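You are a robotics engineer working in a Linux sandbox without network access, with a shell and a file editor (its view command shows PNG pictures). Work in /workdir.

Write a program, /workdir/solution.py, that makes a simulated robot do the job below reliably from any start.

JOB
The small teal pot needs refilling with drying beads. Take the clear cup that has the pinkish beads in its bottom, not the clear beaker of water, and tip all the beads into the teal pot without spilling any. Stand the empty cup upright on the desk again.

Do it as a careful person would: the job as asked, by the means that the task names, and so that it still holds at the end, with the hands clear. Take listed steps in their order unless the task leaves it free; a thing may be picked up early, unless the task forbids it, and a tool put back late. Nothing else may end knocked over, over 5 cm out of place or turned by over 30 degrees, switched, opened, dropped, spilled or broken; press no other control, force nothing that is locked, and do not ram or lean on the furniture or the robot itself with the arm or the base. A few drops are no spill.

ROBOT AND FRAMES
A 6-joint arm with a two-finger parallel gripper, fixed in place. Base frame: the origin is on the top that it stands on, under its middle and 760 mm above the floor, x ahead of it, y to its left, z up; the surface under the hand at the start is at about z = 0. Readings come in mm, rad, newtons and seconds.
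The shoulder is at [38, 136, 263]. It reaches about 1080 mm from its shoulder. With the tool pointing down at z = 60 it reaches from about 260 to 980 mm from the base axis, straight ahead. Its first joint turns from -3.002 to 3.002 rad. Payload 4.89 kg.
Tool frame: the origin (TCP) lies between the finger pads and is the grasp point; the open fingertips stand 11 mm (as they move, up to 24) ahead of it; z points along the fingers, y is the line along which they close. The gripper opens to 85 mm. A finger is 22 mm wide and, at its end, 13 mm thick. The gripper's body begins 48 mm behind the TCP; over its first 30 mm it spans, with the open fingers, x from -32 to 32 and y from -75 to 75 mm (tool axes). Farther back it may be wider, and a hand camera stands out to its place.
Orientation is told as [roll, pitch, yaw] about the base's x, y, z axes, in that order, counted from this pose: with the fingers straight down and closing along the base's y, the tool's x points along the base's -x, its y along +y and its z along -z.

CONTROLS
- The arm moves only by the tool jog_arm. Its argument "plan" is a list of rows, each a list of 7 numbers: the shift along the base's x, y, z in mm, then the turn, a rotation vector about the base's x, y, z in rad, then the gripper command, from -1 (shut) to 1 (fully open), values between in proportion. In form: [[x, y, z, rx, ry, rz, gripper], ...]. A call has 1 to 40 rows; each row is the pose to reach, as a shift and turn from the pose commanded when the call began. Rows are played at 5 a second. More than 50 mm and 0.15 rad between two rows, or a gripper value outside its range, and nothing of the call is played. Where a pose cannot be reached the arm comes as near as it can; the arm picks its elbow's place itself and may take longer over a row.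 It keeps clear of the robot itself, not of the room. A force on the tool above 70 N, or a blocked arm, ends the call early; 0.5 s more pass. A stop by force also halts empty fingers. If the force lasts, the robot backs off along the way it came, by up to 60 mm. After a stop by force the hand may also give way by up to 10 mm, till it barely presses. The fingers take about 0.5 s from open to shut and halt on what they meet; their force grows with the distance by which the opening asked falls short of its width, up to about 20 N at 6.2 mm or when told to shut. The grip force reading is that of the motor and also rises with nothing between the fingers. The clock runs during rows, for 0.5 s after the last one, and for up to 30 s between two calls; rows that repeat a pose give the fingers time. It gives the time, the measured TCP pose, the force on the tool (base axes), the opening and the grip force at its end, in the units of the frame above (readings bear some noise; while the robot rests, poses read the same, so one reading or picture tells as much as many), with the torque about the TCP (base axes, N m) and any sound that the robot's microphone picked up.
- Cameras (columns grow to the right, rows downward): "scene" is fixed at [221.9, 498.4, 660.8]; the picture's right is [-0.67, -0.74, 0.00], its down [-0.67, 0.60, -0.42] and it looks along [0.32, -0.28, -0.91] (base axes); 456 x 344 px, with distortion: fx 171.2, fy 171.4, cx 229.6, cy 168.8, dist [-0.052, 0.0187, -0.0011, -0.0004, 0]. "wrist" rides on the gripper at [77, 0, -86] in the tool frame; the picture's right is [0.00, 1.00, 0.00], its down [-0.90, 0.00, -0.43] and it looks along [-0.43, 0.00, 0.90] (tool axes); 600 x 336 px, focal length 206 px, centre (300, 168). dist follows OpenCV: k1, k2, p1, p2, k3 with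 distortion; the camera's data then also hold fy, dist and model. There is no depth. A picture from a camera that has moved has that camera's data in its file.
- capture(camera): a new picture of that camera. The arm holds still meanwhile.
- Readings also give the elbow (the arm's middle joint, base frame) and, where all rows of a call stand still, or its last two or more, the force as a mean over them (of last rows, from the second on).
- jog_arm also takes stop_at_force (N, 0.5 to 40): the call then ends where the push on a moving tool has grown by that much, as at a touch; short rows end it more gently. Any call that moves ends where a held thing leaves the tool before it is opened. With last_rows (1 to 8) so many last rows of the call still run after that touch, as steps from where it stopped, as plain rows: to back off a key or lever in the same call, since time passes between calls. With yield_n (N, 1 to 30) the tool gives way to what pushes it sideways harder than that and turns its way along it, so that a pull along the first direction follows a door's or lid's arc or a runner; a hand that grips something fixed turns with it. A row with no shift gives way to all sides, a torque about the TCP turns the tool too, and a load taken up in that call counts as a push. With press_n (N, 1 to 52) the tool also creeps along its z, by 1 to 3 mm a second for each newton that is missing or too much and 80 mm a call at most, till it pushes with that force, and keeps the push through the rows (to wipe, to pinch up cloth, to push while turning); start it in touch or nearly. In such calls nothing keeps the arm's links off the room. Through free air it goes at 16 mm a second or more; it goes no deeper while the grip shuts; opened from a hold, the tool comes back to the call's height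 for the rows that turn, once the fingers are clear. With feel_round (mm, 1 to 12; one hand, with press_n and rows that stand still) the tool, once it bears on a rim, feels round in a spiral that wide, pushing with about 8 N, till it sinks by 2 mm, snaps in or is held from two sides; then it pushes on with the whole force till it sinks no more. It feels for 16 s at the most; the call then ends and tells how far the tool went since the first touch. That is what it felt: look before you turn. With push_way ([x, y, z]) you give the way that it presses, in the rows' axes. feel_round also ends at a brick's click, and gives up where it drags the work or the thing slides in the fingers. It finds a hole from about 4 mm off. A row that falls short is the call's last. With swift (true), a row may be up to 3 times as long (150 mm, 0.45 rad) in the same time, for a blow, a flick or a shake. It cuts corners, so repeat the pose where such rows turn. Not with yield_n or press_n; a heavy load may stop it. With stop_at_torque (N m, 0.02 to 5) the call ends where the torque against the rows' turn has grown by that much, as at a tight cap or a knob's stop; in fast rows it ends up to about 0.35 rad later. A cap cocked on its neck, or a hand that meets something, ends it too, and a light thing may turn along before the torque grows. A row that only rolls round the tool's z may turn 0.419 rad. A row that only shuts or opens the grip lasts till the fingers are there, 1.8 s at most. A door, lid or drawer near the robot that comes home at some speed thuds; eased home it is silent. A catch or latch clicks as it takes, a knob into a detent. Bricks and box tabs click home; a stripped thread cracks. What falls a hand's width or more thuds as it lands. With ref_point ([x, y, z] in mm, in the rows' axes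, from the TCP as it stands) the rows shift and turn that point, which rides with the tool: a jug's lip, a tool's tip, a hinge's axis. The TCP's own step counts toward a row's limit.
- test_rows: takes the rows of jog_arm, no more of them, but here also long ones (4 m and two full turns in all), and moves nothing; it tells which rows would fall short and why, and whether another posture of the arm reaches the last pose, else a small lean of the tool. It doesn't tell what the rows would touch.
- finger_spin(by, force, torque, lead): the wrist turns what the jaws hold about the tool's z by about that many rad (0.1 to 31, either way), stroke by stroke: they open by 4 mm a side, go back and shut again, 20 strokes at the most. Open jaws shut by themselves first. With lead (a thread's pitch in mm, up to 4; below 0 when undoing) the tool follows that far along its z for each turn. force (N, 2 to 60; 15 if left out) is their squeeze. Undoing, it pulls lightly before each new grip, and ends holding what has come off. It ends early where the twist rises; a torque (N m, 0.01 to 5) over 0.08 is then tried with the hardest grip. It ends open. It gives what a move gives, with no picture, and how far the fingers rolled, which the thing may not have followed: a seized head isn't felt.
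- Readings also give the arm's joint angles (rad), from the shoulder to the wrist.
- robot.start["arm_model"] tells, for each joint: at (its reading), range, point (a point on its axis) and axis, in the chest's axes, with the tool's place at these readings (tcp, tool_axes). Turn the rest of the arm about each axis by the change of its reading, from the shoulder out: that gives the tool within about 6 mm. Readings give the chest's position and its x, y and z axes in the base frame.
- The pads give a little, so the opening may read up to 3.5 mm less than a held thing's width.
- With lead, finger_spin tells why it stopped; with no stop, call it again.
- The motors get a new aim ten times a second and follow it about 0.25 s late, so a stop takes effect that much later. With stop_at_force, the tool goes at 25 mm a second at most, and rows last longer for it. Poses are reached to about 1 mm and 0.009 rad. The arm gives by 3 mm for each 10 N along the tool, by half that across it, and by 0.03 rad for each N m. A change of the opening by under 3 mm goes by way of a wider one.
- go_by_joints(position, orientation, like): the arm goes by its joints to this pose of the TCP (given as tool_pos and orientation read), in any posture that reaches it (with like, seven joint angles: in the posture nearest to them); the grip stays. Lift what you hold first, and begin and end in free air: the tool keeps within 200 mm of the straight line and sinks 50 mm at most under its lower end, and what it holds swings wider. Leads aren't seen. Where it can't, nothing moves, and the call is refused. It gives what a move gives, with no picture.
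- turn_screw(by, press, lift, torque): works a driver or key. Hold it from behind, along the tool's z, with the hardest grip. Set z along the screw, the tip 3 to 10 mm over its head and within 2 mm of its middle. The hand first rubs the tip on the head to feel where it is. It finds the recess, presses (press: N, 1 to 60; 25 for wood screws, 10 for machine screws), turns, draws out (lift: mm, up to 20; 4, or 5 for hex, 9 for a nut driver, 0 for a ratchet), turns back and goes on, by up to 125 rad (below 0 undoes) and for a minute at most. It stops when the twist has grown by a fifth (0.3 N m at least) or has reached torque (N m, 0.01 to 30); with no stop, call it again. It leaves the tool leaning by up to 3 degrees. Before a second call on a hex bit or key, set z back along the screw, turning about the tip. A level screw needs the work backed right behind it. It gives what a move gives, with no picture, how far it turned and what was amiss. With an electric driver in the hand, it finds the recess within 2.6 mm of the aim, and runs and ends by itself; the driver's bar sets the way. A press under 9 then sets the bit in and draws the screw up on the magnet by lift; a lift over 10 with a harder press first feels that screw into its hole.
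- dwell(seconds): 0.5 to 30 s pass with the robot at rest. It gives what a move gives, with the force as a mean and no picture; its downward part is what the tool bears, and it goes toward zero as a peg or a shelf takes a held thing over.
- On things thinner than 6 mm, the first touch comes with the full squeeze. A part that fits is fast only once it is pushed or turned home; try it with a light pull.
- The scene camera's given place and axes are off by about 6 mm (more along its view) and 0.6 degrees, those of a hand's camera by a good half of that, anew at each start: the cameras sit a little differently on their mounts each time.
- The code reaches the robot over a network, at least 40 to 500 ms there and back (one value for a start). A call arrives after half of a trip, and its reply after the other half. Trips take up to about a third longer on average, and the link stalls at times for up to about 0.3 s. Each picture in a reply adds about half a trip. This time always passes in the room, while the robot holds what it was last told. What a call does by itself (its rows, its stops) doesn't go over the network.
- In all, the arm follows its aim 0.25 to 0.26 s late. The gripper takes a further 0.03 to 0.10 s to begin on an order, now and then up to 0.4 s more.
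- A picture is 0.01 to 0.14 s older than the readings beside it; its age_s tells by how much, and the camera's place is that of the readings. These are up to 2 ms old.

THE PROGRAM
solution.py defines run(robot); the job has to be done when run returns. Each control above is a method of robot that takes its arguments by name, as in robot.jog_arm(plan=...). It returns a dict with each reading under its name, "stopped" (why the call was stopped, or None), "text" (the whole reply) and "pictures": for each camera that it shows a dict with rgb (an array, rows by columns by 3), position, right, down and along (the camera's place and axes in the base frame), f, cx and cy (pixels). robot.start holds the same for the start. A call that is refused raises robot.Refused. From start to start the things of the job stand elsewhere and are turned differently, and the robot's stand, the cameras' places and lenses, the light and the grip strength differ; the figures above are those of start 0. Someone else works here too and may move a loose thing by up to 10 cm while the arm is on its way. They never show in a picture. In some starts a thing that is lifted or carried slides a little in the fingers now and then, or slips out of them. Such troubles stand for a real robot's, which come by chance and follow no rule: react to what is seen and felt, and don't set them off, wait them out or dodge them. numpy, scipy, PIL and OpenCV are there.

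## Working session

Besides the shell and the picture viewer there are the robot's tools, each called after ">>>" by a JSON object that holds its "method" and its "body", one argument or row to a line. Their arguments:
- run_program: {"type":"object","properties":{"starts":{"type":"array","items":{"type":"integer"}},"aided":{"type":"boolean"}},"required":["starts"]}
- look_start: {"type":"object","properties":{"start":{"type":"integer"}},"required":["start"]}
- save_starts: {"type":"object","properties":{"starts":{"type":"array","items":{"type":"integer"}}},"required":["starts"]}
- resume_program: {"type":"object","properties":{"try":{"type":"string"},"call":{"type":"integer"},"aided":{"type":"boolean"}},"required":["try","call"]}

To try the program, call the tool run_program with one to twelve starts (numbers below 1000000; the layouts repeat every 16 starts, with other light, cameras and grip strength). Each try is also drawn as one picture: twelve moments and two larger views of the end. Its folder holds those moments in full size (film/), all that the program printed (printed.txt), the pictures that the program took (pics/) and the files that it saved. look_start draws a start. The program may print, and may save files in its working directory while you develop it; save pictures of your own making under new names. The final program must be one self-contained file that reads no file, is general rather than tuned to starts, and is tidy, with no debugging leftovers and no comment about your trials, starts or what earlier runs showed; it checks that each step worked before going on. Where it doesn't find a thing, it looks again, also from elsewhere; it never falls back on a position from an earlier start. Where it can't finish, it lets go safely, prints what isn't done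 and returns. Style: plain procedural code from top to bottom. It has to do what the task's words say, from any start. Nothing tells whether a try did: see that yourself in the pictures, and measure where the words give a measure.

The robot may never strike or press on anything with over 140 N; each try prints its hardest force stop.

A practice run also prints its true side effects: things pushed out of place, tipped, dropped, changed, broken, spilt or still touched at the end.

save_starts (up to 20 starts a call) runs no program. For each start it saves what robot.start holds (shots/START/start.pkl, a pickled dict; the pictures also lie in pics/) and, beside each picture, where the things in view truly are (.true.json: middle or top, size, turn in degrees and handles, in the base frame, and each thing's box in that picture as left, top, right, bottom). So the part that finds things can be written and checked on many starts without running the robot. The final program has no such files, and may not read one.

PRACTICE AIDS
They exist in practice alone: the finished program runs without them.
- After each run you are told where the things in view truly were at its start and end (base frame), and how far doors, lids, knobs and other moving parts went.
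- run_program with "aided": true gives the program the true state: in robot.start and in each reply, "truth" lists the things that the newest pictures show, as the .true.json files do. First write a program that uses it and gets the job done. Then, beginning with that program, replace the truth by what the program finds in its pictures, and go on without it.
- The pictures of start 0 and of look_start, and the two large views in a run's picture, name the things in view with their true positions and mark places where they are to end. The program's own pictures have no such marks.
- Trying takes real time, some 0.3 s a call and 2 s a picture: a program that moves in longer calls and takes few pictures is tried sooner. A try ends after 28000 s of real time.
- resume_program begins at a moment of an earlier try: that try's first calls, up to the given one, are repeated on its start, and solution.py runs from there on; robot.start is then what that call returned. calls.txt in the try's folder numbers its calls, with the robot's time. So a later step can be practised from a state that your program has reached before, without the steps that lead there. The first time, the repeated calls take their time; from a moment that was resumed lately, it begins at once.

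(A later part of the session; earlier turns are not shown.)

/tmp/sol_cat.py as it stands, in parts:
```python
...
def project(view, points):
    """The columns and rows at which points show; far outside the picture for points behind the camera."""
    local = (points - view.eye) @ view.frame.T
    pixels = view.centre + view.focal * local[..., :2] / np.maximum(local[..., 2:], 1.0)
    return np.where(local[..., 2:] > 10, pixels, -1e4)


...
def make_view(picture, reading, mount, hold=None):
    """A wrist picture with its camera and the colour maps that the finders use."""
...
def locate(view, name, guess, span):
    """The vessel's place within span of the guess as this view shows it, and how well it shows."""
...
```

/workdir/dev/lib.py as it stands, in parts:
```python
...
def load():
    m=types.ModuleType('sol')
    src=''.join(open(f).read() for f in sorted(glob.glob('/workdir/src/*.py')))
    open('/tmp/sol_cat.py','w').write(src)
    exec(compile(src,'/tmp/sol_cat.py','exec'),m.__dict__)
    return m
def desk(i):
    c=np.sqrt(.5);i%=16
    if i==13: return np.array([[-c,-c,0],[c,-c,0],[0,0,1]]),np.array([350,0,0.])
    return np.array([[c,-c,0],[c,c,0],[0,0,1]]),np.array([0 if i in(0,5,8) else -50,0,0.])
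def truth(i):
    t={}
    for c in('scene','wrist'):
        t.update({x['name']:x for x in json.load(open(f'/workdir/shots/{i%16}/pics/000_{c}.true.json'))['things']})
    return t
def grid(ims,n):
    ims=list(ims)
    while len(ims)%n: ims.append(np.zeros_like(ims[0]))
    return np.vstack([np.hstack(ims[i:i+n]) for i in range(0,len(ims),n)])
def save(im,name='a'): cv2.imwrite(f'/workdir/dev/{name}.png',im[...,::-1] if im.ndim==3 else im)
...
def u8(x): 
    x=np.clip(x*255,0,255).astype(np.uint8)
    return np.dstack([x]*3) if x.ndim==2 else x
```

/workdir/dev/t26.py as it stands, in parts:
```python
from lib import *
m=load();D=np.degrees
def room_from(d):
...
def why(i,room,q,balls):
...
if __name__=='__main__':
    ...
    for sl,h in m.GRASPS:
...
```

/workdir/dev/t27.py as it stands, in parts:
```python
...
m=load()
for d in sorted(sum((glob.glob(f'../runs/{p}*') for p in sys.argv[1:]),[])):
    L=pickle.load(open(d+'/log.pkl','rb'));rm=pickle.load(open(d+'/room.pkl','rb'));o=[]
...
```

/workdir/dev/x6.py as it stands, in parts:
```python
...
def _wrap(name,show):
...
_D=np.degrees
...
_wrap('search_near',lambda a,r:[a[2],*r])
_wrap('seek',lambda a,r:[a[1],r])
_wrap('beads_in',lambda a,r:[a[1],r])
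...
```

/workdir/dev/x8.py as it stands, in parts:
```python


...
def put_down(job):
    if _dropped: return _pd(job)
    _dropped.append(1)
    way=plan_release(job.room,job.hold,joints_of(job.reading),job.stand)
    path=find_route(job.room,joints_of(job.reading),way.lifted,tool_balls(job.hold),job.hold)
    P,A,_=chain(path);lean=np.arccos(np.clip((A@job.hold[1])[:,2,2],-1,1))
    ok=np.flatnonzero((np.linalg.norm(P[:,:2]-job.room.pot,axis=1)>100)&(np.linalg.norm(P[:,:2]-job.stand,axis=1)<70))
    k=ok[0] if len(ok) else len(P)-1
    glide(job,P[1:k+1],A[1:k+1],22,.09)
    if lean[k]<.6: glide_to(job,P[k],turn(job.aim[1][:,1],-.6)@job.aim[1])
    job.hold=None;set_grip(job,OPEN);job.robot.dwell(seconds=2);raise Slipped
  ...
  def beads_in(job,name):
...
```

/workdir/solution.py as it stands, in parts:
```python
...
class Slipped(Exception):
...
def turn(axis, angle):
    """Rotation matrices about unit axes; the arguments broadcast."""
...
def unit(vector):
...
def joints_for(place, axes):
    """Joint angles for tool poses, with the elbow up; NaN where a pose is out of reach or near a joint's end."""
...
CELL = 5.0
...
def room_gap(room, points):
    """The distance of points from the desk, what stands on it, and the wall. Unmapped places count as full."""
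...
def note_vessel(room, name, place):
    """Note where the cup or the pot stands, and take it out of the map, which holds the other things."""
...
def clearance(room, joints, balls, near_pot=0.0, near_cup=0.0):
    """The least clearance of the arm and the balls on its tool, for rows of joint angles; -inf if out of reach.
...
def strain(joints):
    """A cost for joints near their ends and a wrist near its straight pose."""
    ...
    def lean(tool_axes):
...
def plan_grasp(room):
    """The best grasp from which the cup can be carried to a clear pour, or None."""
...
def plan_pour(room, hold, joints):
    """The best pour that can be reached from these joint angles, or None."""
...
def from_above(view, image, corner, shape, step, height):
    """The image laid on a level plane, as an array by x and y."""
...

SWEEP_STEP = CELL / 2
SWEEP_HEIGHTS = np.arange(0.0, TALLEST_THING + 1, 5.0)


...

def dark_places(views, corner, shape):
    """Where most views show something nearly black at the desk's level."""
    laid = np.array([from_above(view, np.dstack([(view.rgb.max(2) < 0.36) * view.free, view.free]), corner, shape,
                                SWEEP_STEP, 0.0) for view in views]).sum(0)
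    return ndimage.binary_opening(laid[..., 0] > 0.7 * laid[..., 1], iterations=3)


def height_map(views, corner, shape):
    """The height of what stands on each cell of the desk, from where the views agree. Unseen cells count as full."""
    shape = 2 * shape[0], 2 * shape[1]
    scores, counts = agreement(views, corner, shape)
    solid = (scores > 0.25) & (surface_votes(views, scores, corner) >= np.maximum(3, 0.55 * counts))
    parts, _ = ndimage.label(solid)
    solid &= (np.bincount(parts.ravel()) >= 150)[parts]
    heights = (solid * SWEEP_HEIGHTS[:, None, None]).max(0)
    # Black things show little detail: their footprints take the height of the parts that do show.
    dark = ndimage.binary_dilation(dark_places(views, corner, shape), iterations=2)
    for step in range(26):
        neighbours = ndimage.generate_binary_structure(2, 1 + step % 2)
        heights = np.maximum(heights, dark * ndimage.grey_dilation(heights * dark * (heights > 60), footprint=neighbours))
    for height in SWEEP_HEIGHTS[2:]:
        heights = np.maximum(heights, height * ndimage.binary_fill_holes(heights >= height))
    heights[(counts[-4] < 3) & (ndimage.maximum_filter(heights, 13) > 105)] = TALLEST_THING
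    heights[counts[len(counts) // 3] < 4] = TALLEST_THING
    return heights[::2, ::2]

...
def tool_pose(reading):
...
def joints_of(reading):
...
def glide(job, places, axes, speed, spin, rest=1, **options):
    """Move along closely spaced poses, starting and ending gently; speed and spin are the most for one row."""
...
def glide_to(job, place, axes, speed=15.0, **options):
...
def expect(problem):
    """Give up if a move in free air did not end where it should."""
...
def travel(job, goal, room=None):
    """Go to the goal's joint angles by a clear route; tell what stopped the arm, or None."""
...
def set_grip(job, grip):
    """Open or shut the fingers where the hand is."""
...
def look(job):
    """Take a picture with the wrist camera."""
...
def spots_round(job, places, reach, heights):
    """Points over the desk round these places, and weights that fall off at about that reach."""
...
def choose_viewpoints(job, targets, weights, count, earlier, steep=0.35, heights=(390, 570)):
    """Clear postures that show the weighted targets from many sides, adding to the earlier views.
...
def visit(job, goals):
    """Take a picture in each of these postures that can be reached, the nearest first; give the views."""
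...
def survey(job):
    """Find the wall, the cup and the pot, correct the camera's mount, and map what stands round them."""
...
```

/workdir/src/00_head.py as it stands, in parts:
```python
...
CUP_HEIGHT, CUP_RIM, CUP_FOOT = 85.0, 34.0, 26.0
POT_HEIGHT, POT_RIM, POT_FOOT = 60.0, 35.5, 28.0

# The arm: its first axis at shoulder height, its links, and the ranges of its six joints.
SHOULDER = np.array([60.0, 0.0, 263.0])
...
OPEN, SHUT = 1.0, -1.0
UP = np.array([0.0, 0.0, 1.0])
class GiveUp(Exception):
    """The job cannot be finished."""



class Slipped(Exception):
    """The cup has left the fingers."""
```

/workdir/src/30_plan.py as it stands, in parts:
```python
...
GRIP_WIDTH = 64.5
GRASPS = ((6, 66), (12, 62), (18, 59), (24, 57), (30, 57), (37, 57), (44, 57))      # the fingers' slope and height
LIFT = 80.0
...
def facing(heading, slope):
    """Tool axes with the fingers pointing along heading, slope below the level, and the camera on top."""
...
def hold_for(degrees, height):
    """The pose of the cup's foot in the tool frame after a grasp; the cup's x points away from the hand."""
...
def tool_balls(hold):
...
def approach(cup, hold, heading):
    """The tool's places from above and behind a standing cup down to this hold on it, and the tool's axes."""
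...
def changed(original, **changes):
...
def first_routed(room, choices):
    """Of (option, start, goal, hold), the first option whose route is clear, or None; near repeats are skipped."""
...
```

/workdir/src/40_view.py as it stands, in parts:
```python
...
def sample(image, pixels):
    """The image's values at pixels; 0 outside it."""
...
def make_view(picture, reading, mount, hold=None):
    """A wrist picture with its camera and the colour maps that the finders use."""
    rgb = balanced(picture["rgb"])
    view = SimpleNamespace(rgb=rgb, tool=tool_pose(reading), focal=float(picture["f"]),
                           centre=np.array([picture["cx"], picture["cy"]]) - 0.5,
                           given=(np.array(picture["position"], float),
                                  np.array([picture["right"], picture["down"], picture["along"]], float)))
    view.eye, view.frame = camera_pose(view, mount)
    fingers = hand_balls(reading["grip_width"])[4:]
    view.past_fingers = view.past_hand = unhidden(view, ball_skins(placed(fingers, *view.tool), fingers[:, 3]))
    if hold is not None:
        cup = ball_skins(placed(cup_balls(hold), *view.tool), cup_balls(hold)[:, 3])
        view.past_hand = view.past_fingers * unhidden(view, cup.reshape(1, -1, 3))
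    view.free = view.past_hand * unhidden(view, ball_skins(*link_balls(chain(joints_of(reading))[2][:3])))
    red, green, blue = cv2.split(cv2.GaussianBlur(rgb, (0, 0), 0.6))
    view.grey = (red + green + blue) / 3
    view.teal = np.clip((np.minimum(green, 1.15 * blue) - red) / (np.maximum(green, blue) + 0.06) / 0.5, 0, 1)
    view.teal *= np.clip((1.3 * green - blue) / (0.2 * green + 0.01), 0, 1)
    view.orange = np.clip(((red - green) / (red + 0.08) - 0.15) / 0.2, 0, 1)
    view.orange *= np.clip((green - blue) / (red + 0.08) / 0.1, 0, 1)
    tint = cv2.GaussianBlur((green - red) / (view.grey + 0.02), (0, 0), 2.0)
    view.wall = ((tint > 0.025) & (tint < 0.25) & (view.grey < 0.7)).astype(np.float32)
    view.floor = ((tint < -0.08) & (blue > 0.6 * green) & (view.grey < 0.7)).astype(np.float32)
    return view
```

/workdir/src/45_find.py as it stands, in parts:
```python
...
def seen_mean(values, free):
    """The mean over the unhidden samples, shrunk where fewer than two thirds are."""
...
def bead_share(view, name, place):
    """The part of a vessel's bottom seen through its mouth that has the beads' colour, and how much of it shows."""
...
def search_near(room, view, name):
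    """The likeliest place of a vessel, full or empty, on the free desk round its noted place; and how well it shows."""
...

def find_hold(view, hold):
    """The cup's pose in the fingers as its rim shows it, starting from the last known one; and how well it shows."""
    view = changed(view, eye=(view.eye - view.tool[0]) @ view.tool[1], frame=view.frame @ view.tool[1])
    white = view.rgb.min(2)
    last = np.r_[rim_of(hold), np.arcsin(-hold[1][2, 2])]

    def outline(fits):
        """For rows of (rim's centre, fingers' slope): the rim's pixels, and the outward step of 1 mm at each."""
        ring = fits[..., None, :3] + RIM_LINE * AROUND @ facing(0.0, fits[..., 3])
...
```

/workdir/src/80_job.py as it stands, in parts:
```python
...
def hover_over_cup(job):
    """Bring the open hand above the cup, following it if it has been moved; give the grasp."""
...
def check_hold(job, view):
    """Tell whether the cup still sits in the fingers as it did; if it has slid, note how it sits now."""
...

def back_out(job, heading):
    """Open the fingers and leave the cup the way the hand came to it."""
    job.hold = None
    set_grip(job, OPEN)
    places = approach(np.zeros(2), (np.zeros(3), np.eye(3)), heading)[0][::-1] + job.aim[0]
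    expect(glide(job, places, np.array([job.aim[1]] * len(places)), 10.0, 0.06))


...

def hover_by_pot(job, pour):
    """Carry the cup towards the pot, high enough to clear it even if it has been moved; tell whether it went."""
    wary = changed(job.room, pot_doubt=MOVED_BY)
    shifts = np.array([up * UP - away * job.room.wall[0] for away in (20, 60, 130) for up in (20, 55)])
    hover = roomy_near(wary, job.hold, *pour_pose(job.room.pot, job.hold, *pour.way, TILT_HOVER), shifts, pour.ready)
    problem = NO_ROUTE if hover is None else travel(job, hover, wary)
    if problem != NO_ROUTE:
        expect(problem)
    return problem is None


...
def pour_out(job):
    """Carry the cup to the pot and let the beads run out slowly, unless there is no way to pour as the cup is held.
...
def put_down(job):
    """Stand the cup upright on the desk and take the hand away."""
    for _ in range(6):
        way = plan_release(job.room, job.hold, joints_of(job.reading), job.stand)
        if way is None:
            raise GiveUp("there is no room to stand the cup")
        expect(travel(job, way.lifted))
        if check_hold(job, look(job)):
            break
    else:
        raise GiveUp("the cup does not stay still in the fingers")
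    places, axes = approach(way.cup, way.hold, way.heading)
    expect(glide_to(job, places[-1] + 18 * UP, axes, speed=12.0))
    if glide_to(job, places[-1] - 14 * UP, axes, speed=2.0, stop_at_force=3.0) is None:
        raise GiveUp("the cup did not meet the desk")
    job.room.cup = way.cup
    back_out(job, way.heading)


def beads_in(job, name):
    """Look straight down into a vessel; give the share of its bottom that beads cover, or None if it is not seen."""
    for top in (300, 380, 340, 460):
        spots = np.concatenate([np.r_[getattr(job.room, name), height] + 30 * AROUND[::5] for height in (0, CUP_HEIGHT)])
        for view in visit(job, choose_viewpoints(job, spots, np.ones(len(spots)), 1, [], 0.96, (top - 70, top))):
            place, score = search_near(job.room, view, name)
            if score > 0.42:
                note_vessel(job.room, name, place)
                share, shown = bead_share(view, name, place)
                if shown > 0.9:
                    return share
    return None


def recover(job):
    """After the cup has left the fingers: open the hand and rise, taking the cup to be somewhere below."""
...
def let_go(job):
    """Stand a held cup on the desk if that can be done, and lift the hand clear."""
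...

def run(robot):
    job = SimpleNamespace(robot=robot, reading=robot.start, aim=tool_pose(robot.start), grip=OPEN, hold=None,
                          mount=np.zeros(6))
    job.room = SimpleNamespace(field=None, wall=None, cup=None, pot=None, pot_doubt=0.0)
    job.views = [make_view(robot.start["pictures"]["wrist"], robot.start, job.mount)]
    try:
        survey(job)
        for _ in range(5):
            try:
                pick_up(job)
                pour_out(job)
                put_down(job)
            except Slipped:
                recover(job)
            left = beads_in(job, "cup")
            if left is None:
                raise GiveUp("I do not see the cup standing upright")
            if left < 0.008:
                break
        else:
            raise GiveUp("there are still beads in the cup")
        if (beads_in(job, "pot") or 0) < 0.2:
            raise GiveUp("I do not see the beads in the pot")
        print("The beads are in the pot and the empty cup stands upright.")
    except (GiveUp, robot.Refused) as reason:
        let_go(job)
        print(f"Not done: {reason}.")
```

>>> {"method": "run_program", "body": {
  "starts": [49,52,55,60],
  "aided": true
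}}

```text
start 49: the program ran to its end; ended at 236 s after 78 calls; force stops 0; side effects: none; picture: runs/019_start49/film.png
truly, at the start (base frame, mm): desiccant cup middle [149.0, 434.0, 43.0], turned 125.0 degrees; desiccant pot middle [288.0, 357.0, 30.0], turned 102.0 degrees; masking tape middle [423.0, 470.0, 515.0], turned 124.0 degrees; spray bottle trigger middle [501.0, 355.0, 225.0], turned to -0.0 degrees (shut 0.0, open 20.0); pen pot middle [222.0, 640.0, 49.0], turned -45.0 degrees; scrap tray middle [322.0, 555.0, 18.0], turned -45.0 degrees; failed print middle [345.0, 529.0, 11.0], turned -27.0 degrees; failed print middle [320.0, 554.0, 10.0], turned -36.0 degrees; failed print middle [295.0, 579.0, 8.0], turned -45.0 degrees; spray bottle middle [527.0, 329.0, 135.0], turned -45.0 degrees; brush cup middle [368.0, 297.0, 38.0], turned -45.0 degrees
truly, at the end (base frame, mm): desiccant cup middle [118.0, 394.0, 43.0], turned 121.0 degrees; desiccant pot middle [288.0, 357.0, 30.0], turned 102.0 degrees; pen pot middle [222.0, 640.0, 49.0], turned -45.0 degrees; failed print middle [295.0, 579.0, 8.0], turned -45.0 degrees; failed print middle [320.0, 554.0, 10.0], turned -36.0 degrees; scrap tray middle [322.0, 555.0, 18.0], turned -45.0 degrees; failed print middle [345.0, 529.0, 11.0], turned -27.0 degrees; folded cleaning cloth middle [-14.0, 325.0, 10.0], turned -41.0 degrees; masking tape middle [423.0, 470.0, 515.0], turned 124.0 degrees
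truly, parts that move: spray bottle trigger turns from 0 (shut) to 20 (open) degrees: -0 at the start, -0 to -0 on the way, -0 at the end; dryer lid turns from 0 (shut) to 95 (open) degrees: -0 at the start, -0 to -0 on the way, -0 at the end; bench scale tare button slides from 0 (shut) to 2 (open) mm: -0 at the start, -0 to -0 on the way, -0 at the end
Not done: I do not see the cup standing upright.

start 52: the program ran to its end; ended at 180 s after 70 calls; force stops 0; side effects: none; picture: runs/019_start52/film.png
truly, at the start (base frame, mm): desiccant cup middle [238.0, 473.0, 43.0], turned -50.0 degrees; desiccant pot middle [221.0, 332.0, 30.0], turned -27.0 degrees; spray bottle trigger middle [501.0, 355.0, 225.0], turned to -0.0 degrees (shut 0.0, open 20.0); masking tape middle [424.0, 470.0, 515.0], turned 124.0 degrees; dryer lid middle [549.0, 40.0, 124.0], turned to -0.0 degrees (shut 0.0, open 95.0); spray bottle middle [527.0, 329.0, 135.0], turned -45.0 degrees; water beaker middle [435.0, 230.0, 55.0], turned -45.0 degrees; safety goggles middle [416.0, 465.0, 679.0], turned 135.0 degrees; brush cup middle [368.0, 297.0, 38.0], turned -45.0 degrees; filament dryer middle [555.0, 46.0, 36.0], turned -45.0 degrees; dryer plug middle [855.0, 49.0, 221.0], turned -45.0 degrees
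truly, at the end (base frame, mm): desiccant cup middle [210.0, 419.0, 43.0], turned -55.0 degrees; desiccant pot middle [221.0, 332.0, 30.0], turned -27.0 degrees; spray bottle trigger middle [501.0, 355.0, 225.0], turned to -0.0 degrees (shut 0.0, open 20.0); spray bottle middle [527.0, 329.0, 135.0], turned -45.0 degrees; water beaker middle [435.0, 230.0, 55.0], turned -45.0 degrees; brush cup middle [368.0, 297.0, 38.0], turned -45.0 degrees; dryer lid middle [549.0, 40.0, 124.0], turned to -0.0 degrees (shut 0.0, open 95.0); masking tape middle [424.0, 470.0, 515.0], turned 124.0 degrees; failed print middle [345.0, 529.0, 11.0], turned -27.0 degrees; bench scale middle [237.0, 95.0, 9.0], turned -45.0 degrees; sanding block middle [138.0, 237.0, 15.0], turned 35.0 degrees; failed print middle [320.0, 554.0, 10.0], turned -36.0 degrees; scrap tray middle [322.0, 555.0, 18.0], turned -45.0 degrees; filament dryer middle [555.0, 46.0, 36.0], turned -45.0 degrees; failed print middle [296.0, 578.0, 8.0], turned -45.0 degrees; filler tin middle [339.0, -35.0, 11.0], turned -45.0 degrees
truly, parts that move: spray bottle trigger turns from 0 (shut) to 20 (open) degrees: -0 at the start, -0 to -0 on the way, -0 at the end; dryer lid turns from 0 (shut) to 95 (open) degrees: -0 at the start, -0 to -0 on the way, -0 at the end; bench scale tare button slides from 0 (shut) to 2 (open) mm: -0 at the start, -0 to -0 on the way, -0 at the end
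Not done: I do not see the cup standing upright.

start 55: the program ran to its end; ended at 203 s after 75 calls; force stops 0; side effects: none; picture: runs/019_start55/film.png
truly, at the start (base frame, mm): desiccant cup middle [136.0, 550.0, 43.0], turned 147.0 degrees; desiccant pot middle [252.0, 352.0, 30.0], turned -12.0 degrees; folded cleaning cloth middle [-14.0, 325.0, 10.0], turned -41.0 degrees
truly, at the end (base frame, mm): desiccant cup middle [203.0, 470.0, 43.0], turned 147.0 degrees; desiccant pot middle [252.0, 352.0, 30.0], turned -12.0 degrees; folded cleaning cloth middle [-14.0, 325.0, 10.0], turned -41.0 degrees; pen pot middle [223.0, 640.0, 49.0], turned -45.0 degrees; failed print middle [296.0, 578.0, 8.0], turned -45.0 degrees; sanding block middle [138.0, 237.0, 15.0], turned 35.0 degrees; failed print middle [320.0, 554.0, 10.0], turned -36.0 degrees; scrap tray middle [322.0, 555.0, 18.0], turned -45.0 degrees; failed print middle [345.0, 529.0, 11.0], turned -27.0 degrees; sponge middle [60.0, 159.0, 16.0]
truly, parts that move: spray bottle trigger turns from 0 (shut) to 20 (open) degrees: -0 at the start, -0 to -0 on the way, -0 at the end; dryer lid turns from 0 (shut) to 95 (open) degrees: -0 at the start, -0 to -0 on the way, -0 at the end; bench scale tare button slides from 0 (shut) to 2 (open) mm: -0 at the start, -0 to -0 on the way, -0 at the end
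Not done: I do not see the cup standing upright.

start 60: the program ran to its end; ended at 159 s after 72 calls; force stops 0; side effects: bead cup tipped; picture: runs/019_start60/film.png
truly, at the start (base frame, mm): desiccant cup middle [205.0, 470.0, 43.0], turned 136.0 degrees; desiccant pot middle [239.0, 363.0, 30.0], turned 119.0 degrees; masking tape middle [424.0, 470.0, 515.0], turned 124.0 degrees; spray bottle trigger middle [501.0, 355.0, 225.0], turned to -0.0 degrees (shut 0.0, open 20.0); safety goggles middle [416.0, 465.0, 679.0], turned 135.0 degrees; water beaker middle [435.0, 230.0, 55.0], turned -45.0 degrees; brush cup middle [368.0, 297.0, 38.0], turned -45.0 degrees; spray bottle middle [527.0, 329.0, 135.0], turned -45.0 degrees; dryer lid middle [549.0, 40.0, 124.0], turned to -0.0 degrees (shut 0.0, open 95.0); bench scale middle [237.0, 95.0, 9.0], turned -45.0 degrees; sanding block middle [138.0, 237.0, 15.0], turned 35.0 degrees
truly, at the end (base frame, mm): desiccant cup middle [104.0, 485.0, 31.0], turned 83.0 degrees; desiccant pot middle [239.0, 364.0, 30.0], turned 119.0 degrees; spray bottle trigger middle [501.0, 355.0, 225.0], turned to -0.0 degrees (shut 0.0, open 20.0); brush cup middle [368.0, 297.0, 38.0], turned -45.0 degrees; water beaker middle [435.0, 230.0, 55.0], turned -45.0 degrees; masking tape middle [424.0, 470.0, 515.0], turned 124.0 degrees; sanding block middle [138.0, 237.0, 15.0], turned 35.0 degrees; spray bottle middle [527.0, 329.0, 135.0], turned -45.0 degrees; failed print middle [345.0, 529.0, 11.0], turned -27.0 degrees; bench scale middle [237.0, 95.0, 9.0], turned -45.0 degrees; failed print middle [320.0, 554.0, 10.0], turned -36.0 degrees; scrap tray middle [322.0, 555.0, 18.0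], turned -45.0 degrees; failed print middle [296.0, 578.0, 8.0], turned -45.0 degrees; sponge middle [60.0, 159.0, 16.0]; folded cleaning cloth middle [-14.0, 325.0, 10.0], turned -41.0 degrees; pen pot middle [223.0, 640.0, 49.0], turned -45.0 degrees
truly, parts that move: spray bottle trigger turns from 0 (shut) to 20 (open) degrees: -0 at the start, -0 to -0 on the way, -0 at the end; dryer lid turns from 0 (shut) to 95 (open) degrees: -0 at the start, -0 to -0 on the way, -0 at the end; bench scale tare button slides from 0 (shut) to 2 (open) mm: -0 at the start, -0 to -0 on the way, -0 at the end
Not done: I do not see the cup standing upright.
```

```bash
cd /workdir/dev; python - <<'E'
from lib import *
m=load();d='../runs/019_start60'
L=pickle.load(open(d+'/log.pkl','rb'));rm=pickle.load(open(d+'/room.pkl','rb'));ims=[]
for tag,r in L[-5:]:
    v=m.make_view(r['pictures']['wrist'],r,rm['mount']);c=[x for x in r['truth'] if x['name']=='desiccant cup'];print(c,v.eye)
    p=np.rint(m.project(v,np.array([104,485,31.]))).astype(int)
    im=cv2.getRectSubPix(r['pictures']['wrist']['rgb'],(130,130),tuple(map(float,p)));a=cv2.resize(im,None,fx=2,fy=2,interpolation=cv2.INTER_CUBIC)
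    tint=cv2.GaussianBlur(np.log((v.rgb[...,2]+.03)/(v.rgb[...,0]+.03)),(0,0),.8)
    b=u8(cv2.resize(cv2.getRectSubPix(tint,(130,130),tuple(map(float,p))),None,fx=2,fy=2)*3+.4)
    ims.append(np.vstack([a,b]))
save(grid(ims,5))
E
```

```text
[{'name': 'desiccant cup', 'centre': [104.0, 485.0, 31.0], 'size': [68.0, 66.0, 85.0], 'yaw': 83.0, 'tilt': 87, 'foot_top_z': [-18.0, 80.0]}] [201.4 461.3 339.7]
[{'name': 'desiccant cup', 'centre': [104.0, 485.0, 31.0], 'size': [68.0, 66.0, 85.0], 'yaw': 83.0, 'tilt': 87, 'foot_top_z': [-18.0, 80.0]}] [167.5 589.  337.2]
[{'name': 'desiccant cup', 'centre': [104.0, 485.0, 31.0], 'size': [68.0, 66.0, 85.0], 'yaw': 83.0, 'tilt': 87, 'foot_top_z': [-18.0, 80.0]}] [ 64.9 522.8 316.7]
[{'name': 'desiccant cup', 'centre': [104.0, 485.0, 31.0], 'size': [68.0, 66.0, 85.0], 'yaw': 83.0, 'tilt': 87, 'foot_top_z': [-18.0, 80.0]}] [ 32.8 396.4 325.6]
[{'name': 'desiccant cup', 'centre': [104.0, 485.0, 31.0], 'size': [68.0, 66.0, 85.0], 'yaw': 83.0, 'tilt': 87, 'foot_top_z': [-18.0, 80.0]}] [259.6 350.6 330.2]
```

View /workdir/dev/a.png

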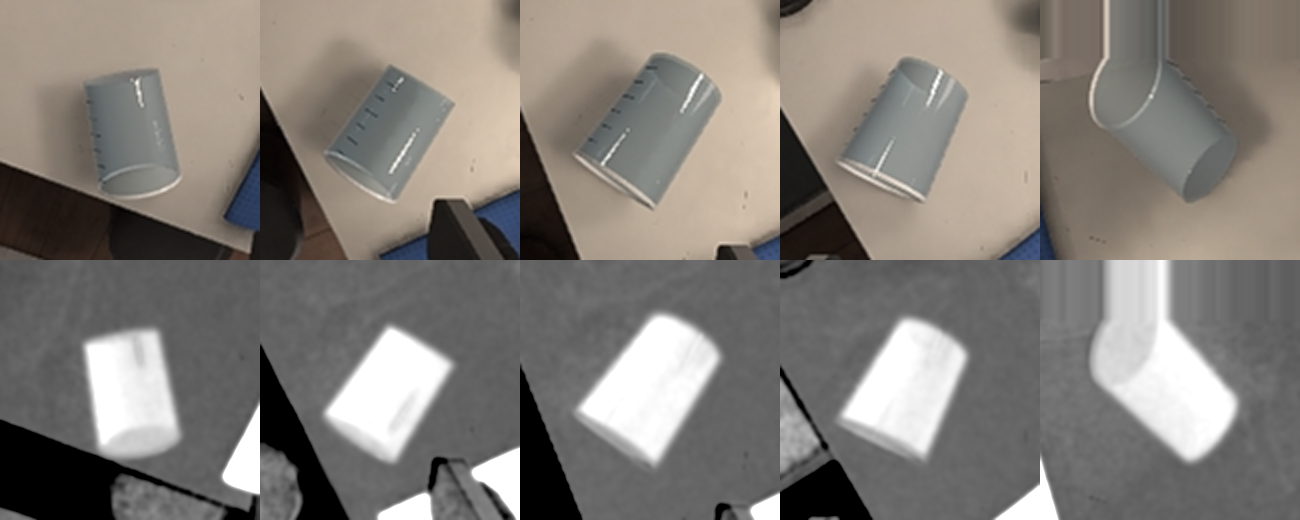

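```bash
cd /workdir; python - <<'E'
s=open('src/00_head.py').read()
s=s.replace("POT_HEIGHT, POT_RIM, POT_FOOT = 60.0, 35.5, 28.0\n","POT_HEIGHT, POT_RIM, POT_FOOT = 60.0, 35.5, 28.0\nLYING_HEIGHT, LYING_RISE = 31.0, 0.06       # of the cup on its side: its middle's height and its axis's slope\n").replace('''finished."""



class''','''finished."""


class''')
open('src/00_head.py','w').write(s)

s=open('src/40_view.py').read()
s=s.replace('''    tint = cv2.GaussianBlur((green - red)''','''    view.bluish = np.log((blue + 0.03) / (red + 0.03))
    tint = cv2.GaussianBlur((green - red)''')
open('src/40_view.py','w').write(s)

s=open('src/45_find.py').read()
s=s.replace('''def find_hold(''','''def fallen_score(view, poses):
    """How well the bluish outline of the cup on its side shows, for rows of (x, y, its mouth's heading): 1 at best."""
    middle = np.insert(poses[:, None, :2], 2, LYING_HEIGHT, axis=-1)
    axis = facing(poses[:, None, 2], -LYING_RISE)[..., 2]
    across = unit(np.cross(axis, view.eye - middle))
    ends, sides = np.linspace(0.3, np.pi - 0.3, 7), np.linspace(-0.85, 0.85, 8)
    along = np.c_[np.r_[np.ones(7), -np.ones(7), sides, sides]]
    angle = np.c_[np.r_[ends, ends, np.zeros(8), np.full(8, np.pi)]]
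    faces_away = np.sign(CUP_HEIGHT / 2 - along * ((view.eye - middle) * axis).sum(-1, keepdims=True))
    spokes = np.cos(angle) * across + np.sin(angle) * faces_away * np.cross(across, axis)
    radius = (CUP_RIM + CUP_FOOT + along * (CUP_RIM - CUP_FOOT)) / 2
    inner, outer = (project(view, middle + along * (CUP_HEIGHT / 2 + k) * axis + (radius + k) * spokes) for k in (-3, 3))
    return seen_mean(np.tanh((sample(view.bluish, inner) - sample(view.bluish, outer)) / 0.1),
                     sample(view.free, inner) * sample(view.free, outer))


def search_fallen(room, views):
    """The cup on its side on the free desk round its noted place, as (x, y, its mouth's heading); or None."""
    offsets = np.arange(-220.0, 221.0, 4.0)
    spots = np.r_[room.cup, LYING_HEIGHT] + grid(offsets, offsets, [0.0])
    tints = np.median([sample(view.bluish * view.free, project(view, spots)) for view in views], 0)
    spots = spots[(tints > 0.04) & (room_gap(room, spots) > 18) & (np.linalg.norm(spots[:, :2] - room.pot, axis=1) > 50)]
    poses = (spots[:, None] * [1, 1, 0] + grid([0.0], [0.0], np.arange(0, 2 * np.pi, 0.17))).reshape(-1, 3)
    if len(poses) == 0:
        return None
    poses = poses[np.argsort(-sum(fallen_score(view, poses) for view in views))[:12]]
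    poses = (poses[:, None] + grid(np.arange(-3, 4), np.arange(-3, 4), np.arange(-4, 5)) * [1, 1, 0.03]).reshape(-1, 3)
    scores = np.array([fallen_score(view, poses) for view in views])
    best = np.argmax(scores.sum(0))
    return poses[best] if np.sort(scores[:, best])[-2] > 0.55 else None


def find_hold(''')
open('src/45_find.py','w').write(s)

s=open('src/30_plan.py').read()
s+='''

def plan_righting(room, fallen, joints):
    """The best way to come down on the cup where it lies on its side and take it, or None."""
    room, ways = changed(room, cup=None), []
    for degrees, height in GRASPS:
        for twist in (0.0, 0.15, -0.15):
            hold, cup_axes = hold_for(degrees, height), facing(fallen[2] + twist, -LYING_RISE) * [-1, -1, 1]
            axes = cup_axes @ hold[1].T
            foot = np.r_[fallen[:2], LYING_HEIGHT] - CUP_HEIGHT / 2 * cup_axes[:, 2]
            places = foot - axes @ hold[0] + np.c_[LIFT:-1:-20] * UP
            path = joints_for(places, axes)
            gap = clearance(room, path, tool_balls(None), near_pot=5).min()
            if gap > 2 and np.ptp(path, axis=0).max() < 1.0:
                score = min(gap, 12) - 0.2 * abs(degrees - 28) - 30 * abs(twist) - 3 * strain(path).max()
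                ways.append(SimpleNamespace(score=score, hold=hold, places=places, axes=axes, above=path[0]))
    return first_routed(room, ((way, joints, way.above, None) for way in sorted(ways, key=lambda way: -way.score)))
'''
open('src/30_plan.py','w').write(s)

s=open('src/80_job.py').read()
a=s.index('def back_out');b=s.index('def hover_by_pot')
s=s[:a]+'''def back_out(job, places):
    """Open the fingers and take the hand away through these places."""
    job.hold = None
    set_grip(job, OPEN)
    expect(glide(job, places, np.array([job.aim[1]] * len(places)), 10.0, 0.06))


def take(job, places, axes, hold):
    """Move the open hand through these places, grip the cup and lift it; if that fails, go back and tell so."""
    if glide(job, places, np.array([axes] * len(places)), 5.0, 0.03, stop_at_force=10.0) is not None:
        back_out(job, places[:1])
        return False
    set_grip(job, SHUT)
    if abs(job.reading["grip_width"] - GRIP_WIDTH) > 5:
        back_out(job, places[::-1])
        return False
    job.hold, job.room.cup = hold, None
    expect(glide_to(job, places[-1] + LIFT * UP, axes, speed=12.0))
    check_hold(job, look(job))
    return True


def pick_up(job):
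    """Take the standing cup and lift it."""
    for _ in range(3):
        grasp = hover_over_cup(job)
        job.stand = job.room.cup
        if take(job, *approach(job.stand, grasp.hold, grasp.heading), grasp.hold):
            return
    raise GiveUp("I could not get hold of the cup")


def pick_up_fallen(job):
    """Find the cup on its side, take it and lift it."""
    for reach in (130.0, 170.0, 210.0):
        spots = spots_round(job, [job.room.cup], reach, [LYING_HEIGHT])
        views = visit(job, choose_viewpoints(job, *spots, 4, [], 0.7, (250, 250 + reach)))
        fallen = search_fallen(job.room, views) if len(views) > 1 else None
        way = None if fallen is None else plan_righting(job.room, fallen, joints_of(job.reading))
        if way is not None:
            expect(travel(job, way.above, changed(job.room, cup=None)))
            if fallen_score(look(job), fallen[None])[0] > 0.3 and take(job, way.places, way.axes, way.hold):
                return
    raise GiveUp("the cup does not stand upright and I cannot take it up")


'''+s[b:]
s=s.replace("    back_out(job, way.heading)\n","    back_out(job, places[::-1] - places[-1] + job.aim[0])\n")
a=s.index('def run(')
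s=s[:a]+'''def run(robot):
    job = SimpleNamespace(robot=robot, reading=robot.start, aim=tool_pose(robot.start), grip=OPEN, hold=None,
                          mount=np.zeros(6))
    job.room = SimpleNamespace(field=None, wall=None, cup=None, pot=None, pot_doubt=0.0)
    job.views = [make_view(robot.start["pictures"]["wrist"], robot.start, job.mount)]
    try:
        survey(job)
        job.stand, left = job.room.cup, 1.0
        for _ in range(6):
            try:
                if left is None:
                    pick_up_fallen(job)
                else:
                    pick_up(job)
                    pour_out(job)
                put_down(job)
            except Slipped:
                recover(job)
            left = beads_in(job, "cup")
            if left is not None and left < 0.008:
                break
        else:
            raise GiveUp("the cup does not stand empty on the desk")
        if (beads_in(job, "pot") or 0) < 0.2:
            raise GiveUp("I do not see the beads in the pot")
        print("The beads are in the pot and the empty cup stands upright.")
    except (GiveUp, robot.Refused) as reason:
        let_go(job)
        print(f"Not done: {reason}.")
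'''
open('src/80_job.py','w').write(s)
s=open('dev/x6.py').read()
s=s.replace("_wrap('seek'","_wrap('search_fallen',lambda a,r:[r,'False'])\n_wrap('plan_righting',lambda a,r:[None] if r is None else ['slope',_D(np.arcsin(-r.hold[1][2,2])),'score',r.score])\n_wrap('seek'")
open('dev/x6.py','w').write(s)
s=open('dev/x8.py').read()
s=s.replace("if lean[k]<.6: glide_to(job,P[k],turn(job.aim[1][:,1],-.6)@job.aim[1])","glide_to(job,P[k],turn(job.aim[1][:,1],-(1.1-lean[k]))@job.aim[1])")
open('dev/x8.py','w').write(s)
E
cat src/*.py dev/x6.py dev/x8.py > solution.py; cd dev; cat > t29.py <<'E'
from t26 import *
import time
for d in ('019_start60','019_start55','019_start52'):
    room=room_from(d);L=pickle.load(open(f'../runs/{d}/log.pkl','rb'))
    V=[m.make_view(r['pictures']['wrist'],r,room.mount) for _,r in L[-5:]];room.cup=np.array([180,470.])
    t0=time.time();f=m.search_fallen(room,V[:4]);print(d,f,round(time.time()-t0,1),f is not None and [round(float(m.fallen_score(v,f[None])[0]),2) for v in V])
    print('  upright',[np.r_[m.search_near(room,v,'cup')].round(2).tolist() for v in V[:0]],[round(m.search_near(room,v,'cup')[1],2) for v in V])
    if f is not None:
        w=m.plan_righting(room,f,m.joints_of(L[-1][1]));print(w and (w.score,w.places[-1],w.above))
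E
python t29.py
```

```text
019_start60 [104.  485.    2.9] 5.3 [0.9, 0.93, 0.88, 0.86, 0.9]
  upright [] [0.35, 0.42, 0.45, 0.67, 0.53]
(np.float64(11.6), array([ 89.8, 487.9,  31.9]), array([1.5, 0.4, 2.1, 2.5, 2. , 1.7]))
019_start55 None 2.8 False
  upright [] [0.93, 0.9, 0.94, 0.86, 0.9]
019_start52 [ 42.  358.    5.5] 2.7 [0.55, 0.81, 0.7, 0.45, 0.36]
  upright [] [0.95, 0.86, 0.89, 0.99, 0.99]
(np.float64(3.4403038456692023), array([ 53.6, 346.3,  32. ]), array([ 1. , -0. ,  2.7,  2.7,  1.3, -1.3]))
```

```bash
cd /workdir/dev; cat > t30.py <<'E'
from t26 import *
ims=[]
for d in sorted(glob.glob('../runs/01[68]_*')):
    i=int(d.split('start')[1]);rm=pickle.load(open(d+'/room.pkl','rb'));H=rm['heights'];L=pickle.load(open(d+'/log.pkl','rb'))
    t,n=np.meshgrid(np.arange(-460,200,3.),np.arange(700,60,-3.));R,o=desk(i);P=(np.stack([t,n,0*t],-1)-o)@R
    c=np.clip(np.rint((P-rm['corner'])/5).astype(int)[...,:2],0,np.array(H.shape)-1);h=H[c[...,0],c[...,1]]
    im=cv2.applyColorMap(np.clip(h*2.2,0,255).astype(np.uint8),cv2.COLORMAP_TURBO)[...,::-1].copy();cv2.putText(im,str(i),(4,16),0,.55,(255,255,255),2);ims.append(im)
    sc=[]
    for tag,r in L[-3:]:
        if tag!='visit': continue
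        v=m.make_view(r['pictures']['wrist'],r,rm['mount'])
        if np.linalg.norm(v.eye[:2]-rm['cup'])<90:
            p,s=m.locate(v,'cup',rm['cup'],10);b=[m.sample(v.bluish,m.project(v,np.r_[p,85]+k*m.AROUND)) for k in (28,39)]
            sc.append(f'{s:.2f} tint {np.median(b[0]):.2f} {np.tanh((b[0]-b[1])/.1).mean():.2f}')
    print(i,sc,end='; ')
save(grid(ims,6))
E
python t30.py
```

```text
31 ['0.89 tint 0.11 0.84']; 36 ['0.87 tint 0.10 0.81']; 39 ['0.92 tint 0.10 0.79']; 41 ['0.88 tint 0.09 0.81']; 42 ['0.88 tint 0.09 0.77']; 43 ['0.84 tint 0.10 0.77']; 44 ['0.93 tint 0.10 0.81']; 45 ['0.87 tint 0.10 0.80']; 32 ['0.94 tint 0.10 0.81']; 35 ['0.84 tint 0.08 0.71']; 37 ['0.92 tint 0.08 0.72']; 46 ['0.88 tint 0.10 0.74']; 
```

View /workdir/dev/a.png

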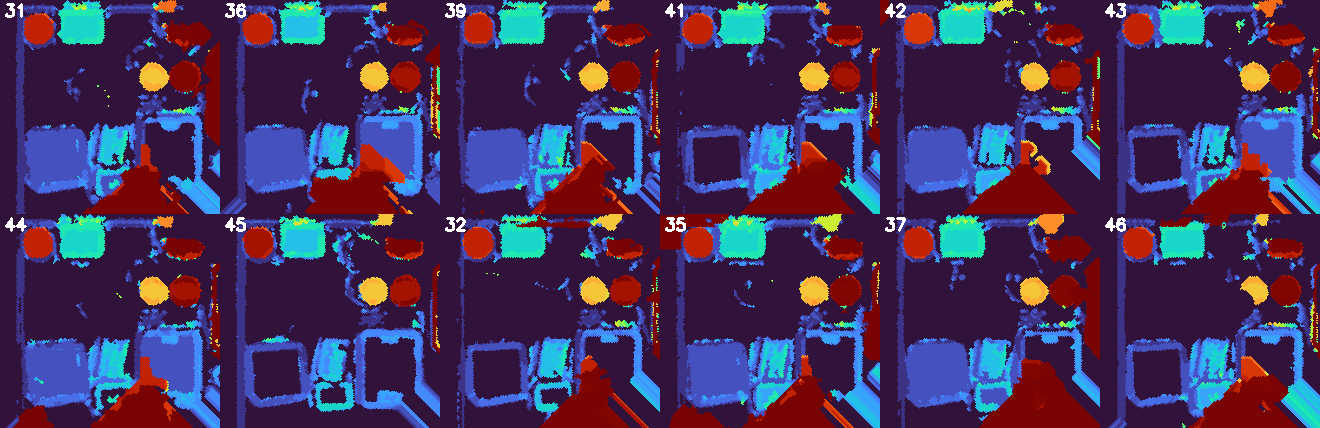

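```bash
cd /workdir; python - <<'E'
s=open('src/50_map.py').read()
a=s.index('def dark_places');b=s.index('def height_map')
s=s[:a]+'''def footprints(views, masks, corner, shape):
    """Where on the desk's level most views show something of their masks."""
    laid = sum(from_above(view, np.dstack([mask * view.free, view.free]), corner, shape, SWEEP_STEP, 0.0)
               for view, mask in zip(views, masks))
    return ndimage.binary_opening(laid[..., 0] > 0.7 * laid[..., 1], iterations=3)


'''+s[b:]
s=s.replace('''    dark = ndimage.binary_dilation(dark_places(views, corner, shape), iterations=2)
''','''    dark = footprints(views, [view.rgb.max(2) < 0.36 for view in views], corner, shape)
    dark = ndimage.binary_dilation(dark, iterations=2)
''')
s=s.replace('''    for height in SWEEP_HEIGHTS[2:]:
''','''    # Plain flat things show only by their colour.
    coloured = footprints(views, [view.rgb.min(2) < 0.6 * view.rgb.max(2) for view in views], corner, shape)
    heights = np.maximum(heights, FLAT_THING * (dark | coloured))
    for height in SWEEP_HEIGHTS[2:]:
''').replace("SWEEP_STEP = CELL / 2\n","SWEEP_STEP = CELL / 2\nFLAT_THING = 20.0\n")
open('src/50_map.py','w').write(s)
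s=open('src/45_find.py').read()
s=s.replace('''    spots = spots[(tints > 0.04) & (room_gap(room, spots) > 18) & (np.linalg.norm(spots[:, :2] - room.pot, axis=1) > 50)]
''','''    free = (room_gap(room, spots) > 18) & (np.linalg.norm(spots[:, :2] - room.pot, axis=1) > 50)
    spots = spots[free & (tints > 0.04) & (tints < 0.5)]
''')
open('src/45_find.py','w').write(s)
s=open('src/80_job.py').read()
s=s.replace('''                note_vessel(job.room, name, place)
                share, shown = bead_share(view, name, place)
                if shown > 0.9:
''','''                setattr(job.room, name, place)
                share, shown = bead_share(view, name, place)
                if shown > 0.9 and score > 0.7:
''')
open('src/80_job.py','w').write(s)
E
cat src/*.py dev/x6.py dev/x8.py > solution.py; cd dev; cat > t31.py <<'E'
from t26 import *
ims=[]
for d in sorted(sum((glob.glob(f'../runs/{p}*') for p in sys.argv[1:]),[])):
    i=int(d.split('start')[1]);rm=pickle.load(open(d+'/room.pkl','rb'));L=pickle.load(open(d+'/log.pkl','rb'))
    n=next(k for k,(t,r) in enumerate(L) if t=='hover_over_cup')
    V=[m.make_view(r['pictures']['wrist'],r,rm['mount']) for _,r in L[:n]]
    room=types.SimpleNamespace(**rm);room.field=None;room.heights=m.height_map(V,rm['corner'],rm['heights'].shape)
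    for nm in('cup','pot'): m.note_vessel(room,nm,np.array(truth(i)['desiccant '+nm]['centre'][:2]))
    H=room.heights;room.pot_doubt=0.
    t,n=np.meshgrid(np.arange(-460,200,3.),np.arange(700,60,-3.));R,o=desk(i);P=(np.stack([t,n,0*t],-1)-o)@R
    c=np.clip(np.rint((P-rm['corner'])/5).astype(int)[...,:2],0,np.array(H.shape)-1);h=H[c[...,0],c[...,1]]
    im=cv2.applyColorMap(np.clip(h*2.2,0,255).astype(np.uint8),cv2.COLORMAP_TURBO)[...,::-1].copy();cv2.putText(im,str(i),(4,16),0,.55,(255,255,255),2);ims.append(im)
    g=m.plan_grasp(room);p=m.plan_pour(room,g.hold,g.lifted);print(i,f'gaps {g.gap:.0f} {p.gap:.0f}',end='; ')
save(grid(ims,6))
E
python t31.py 016_start4 018_start32
```

```text
41 gaps 36 20; 42 gaps 24 11; 43 gaps 29 17; 44 gaps 26 21; 45 gaps 16 13; 32 gaps 23 24; 
```

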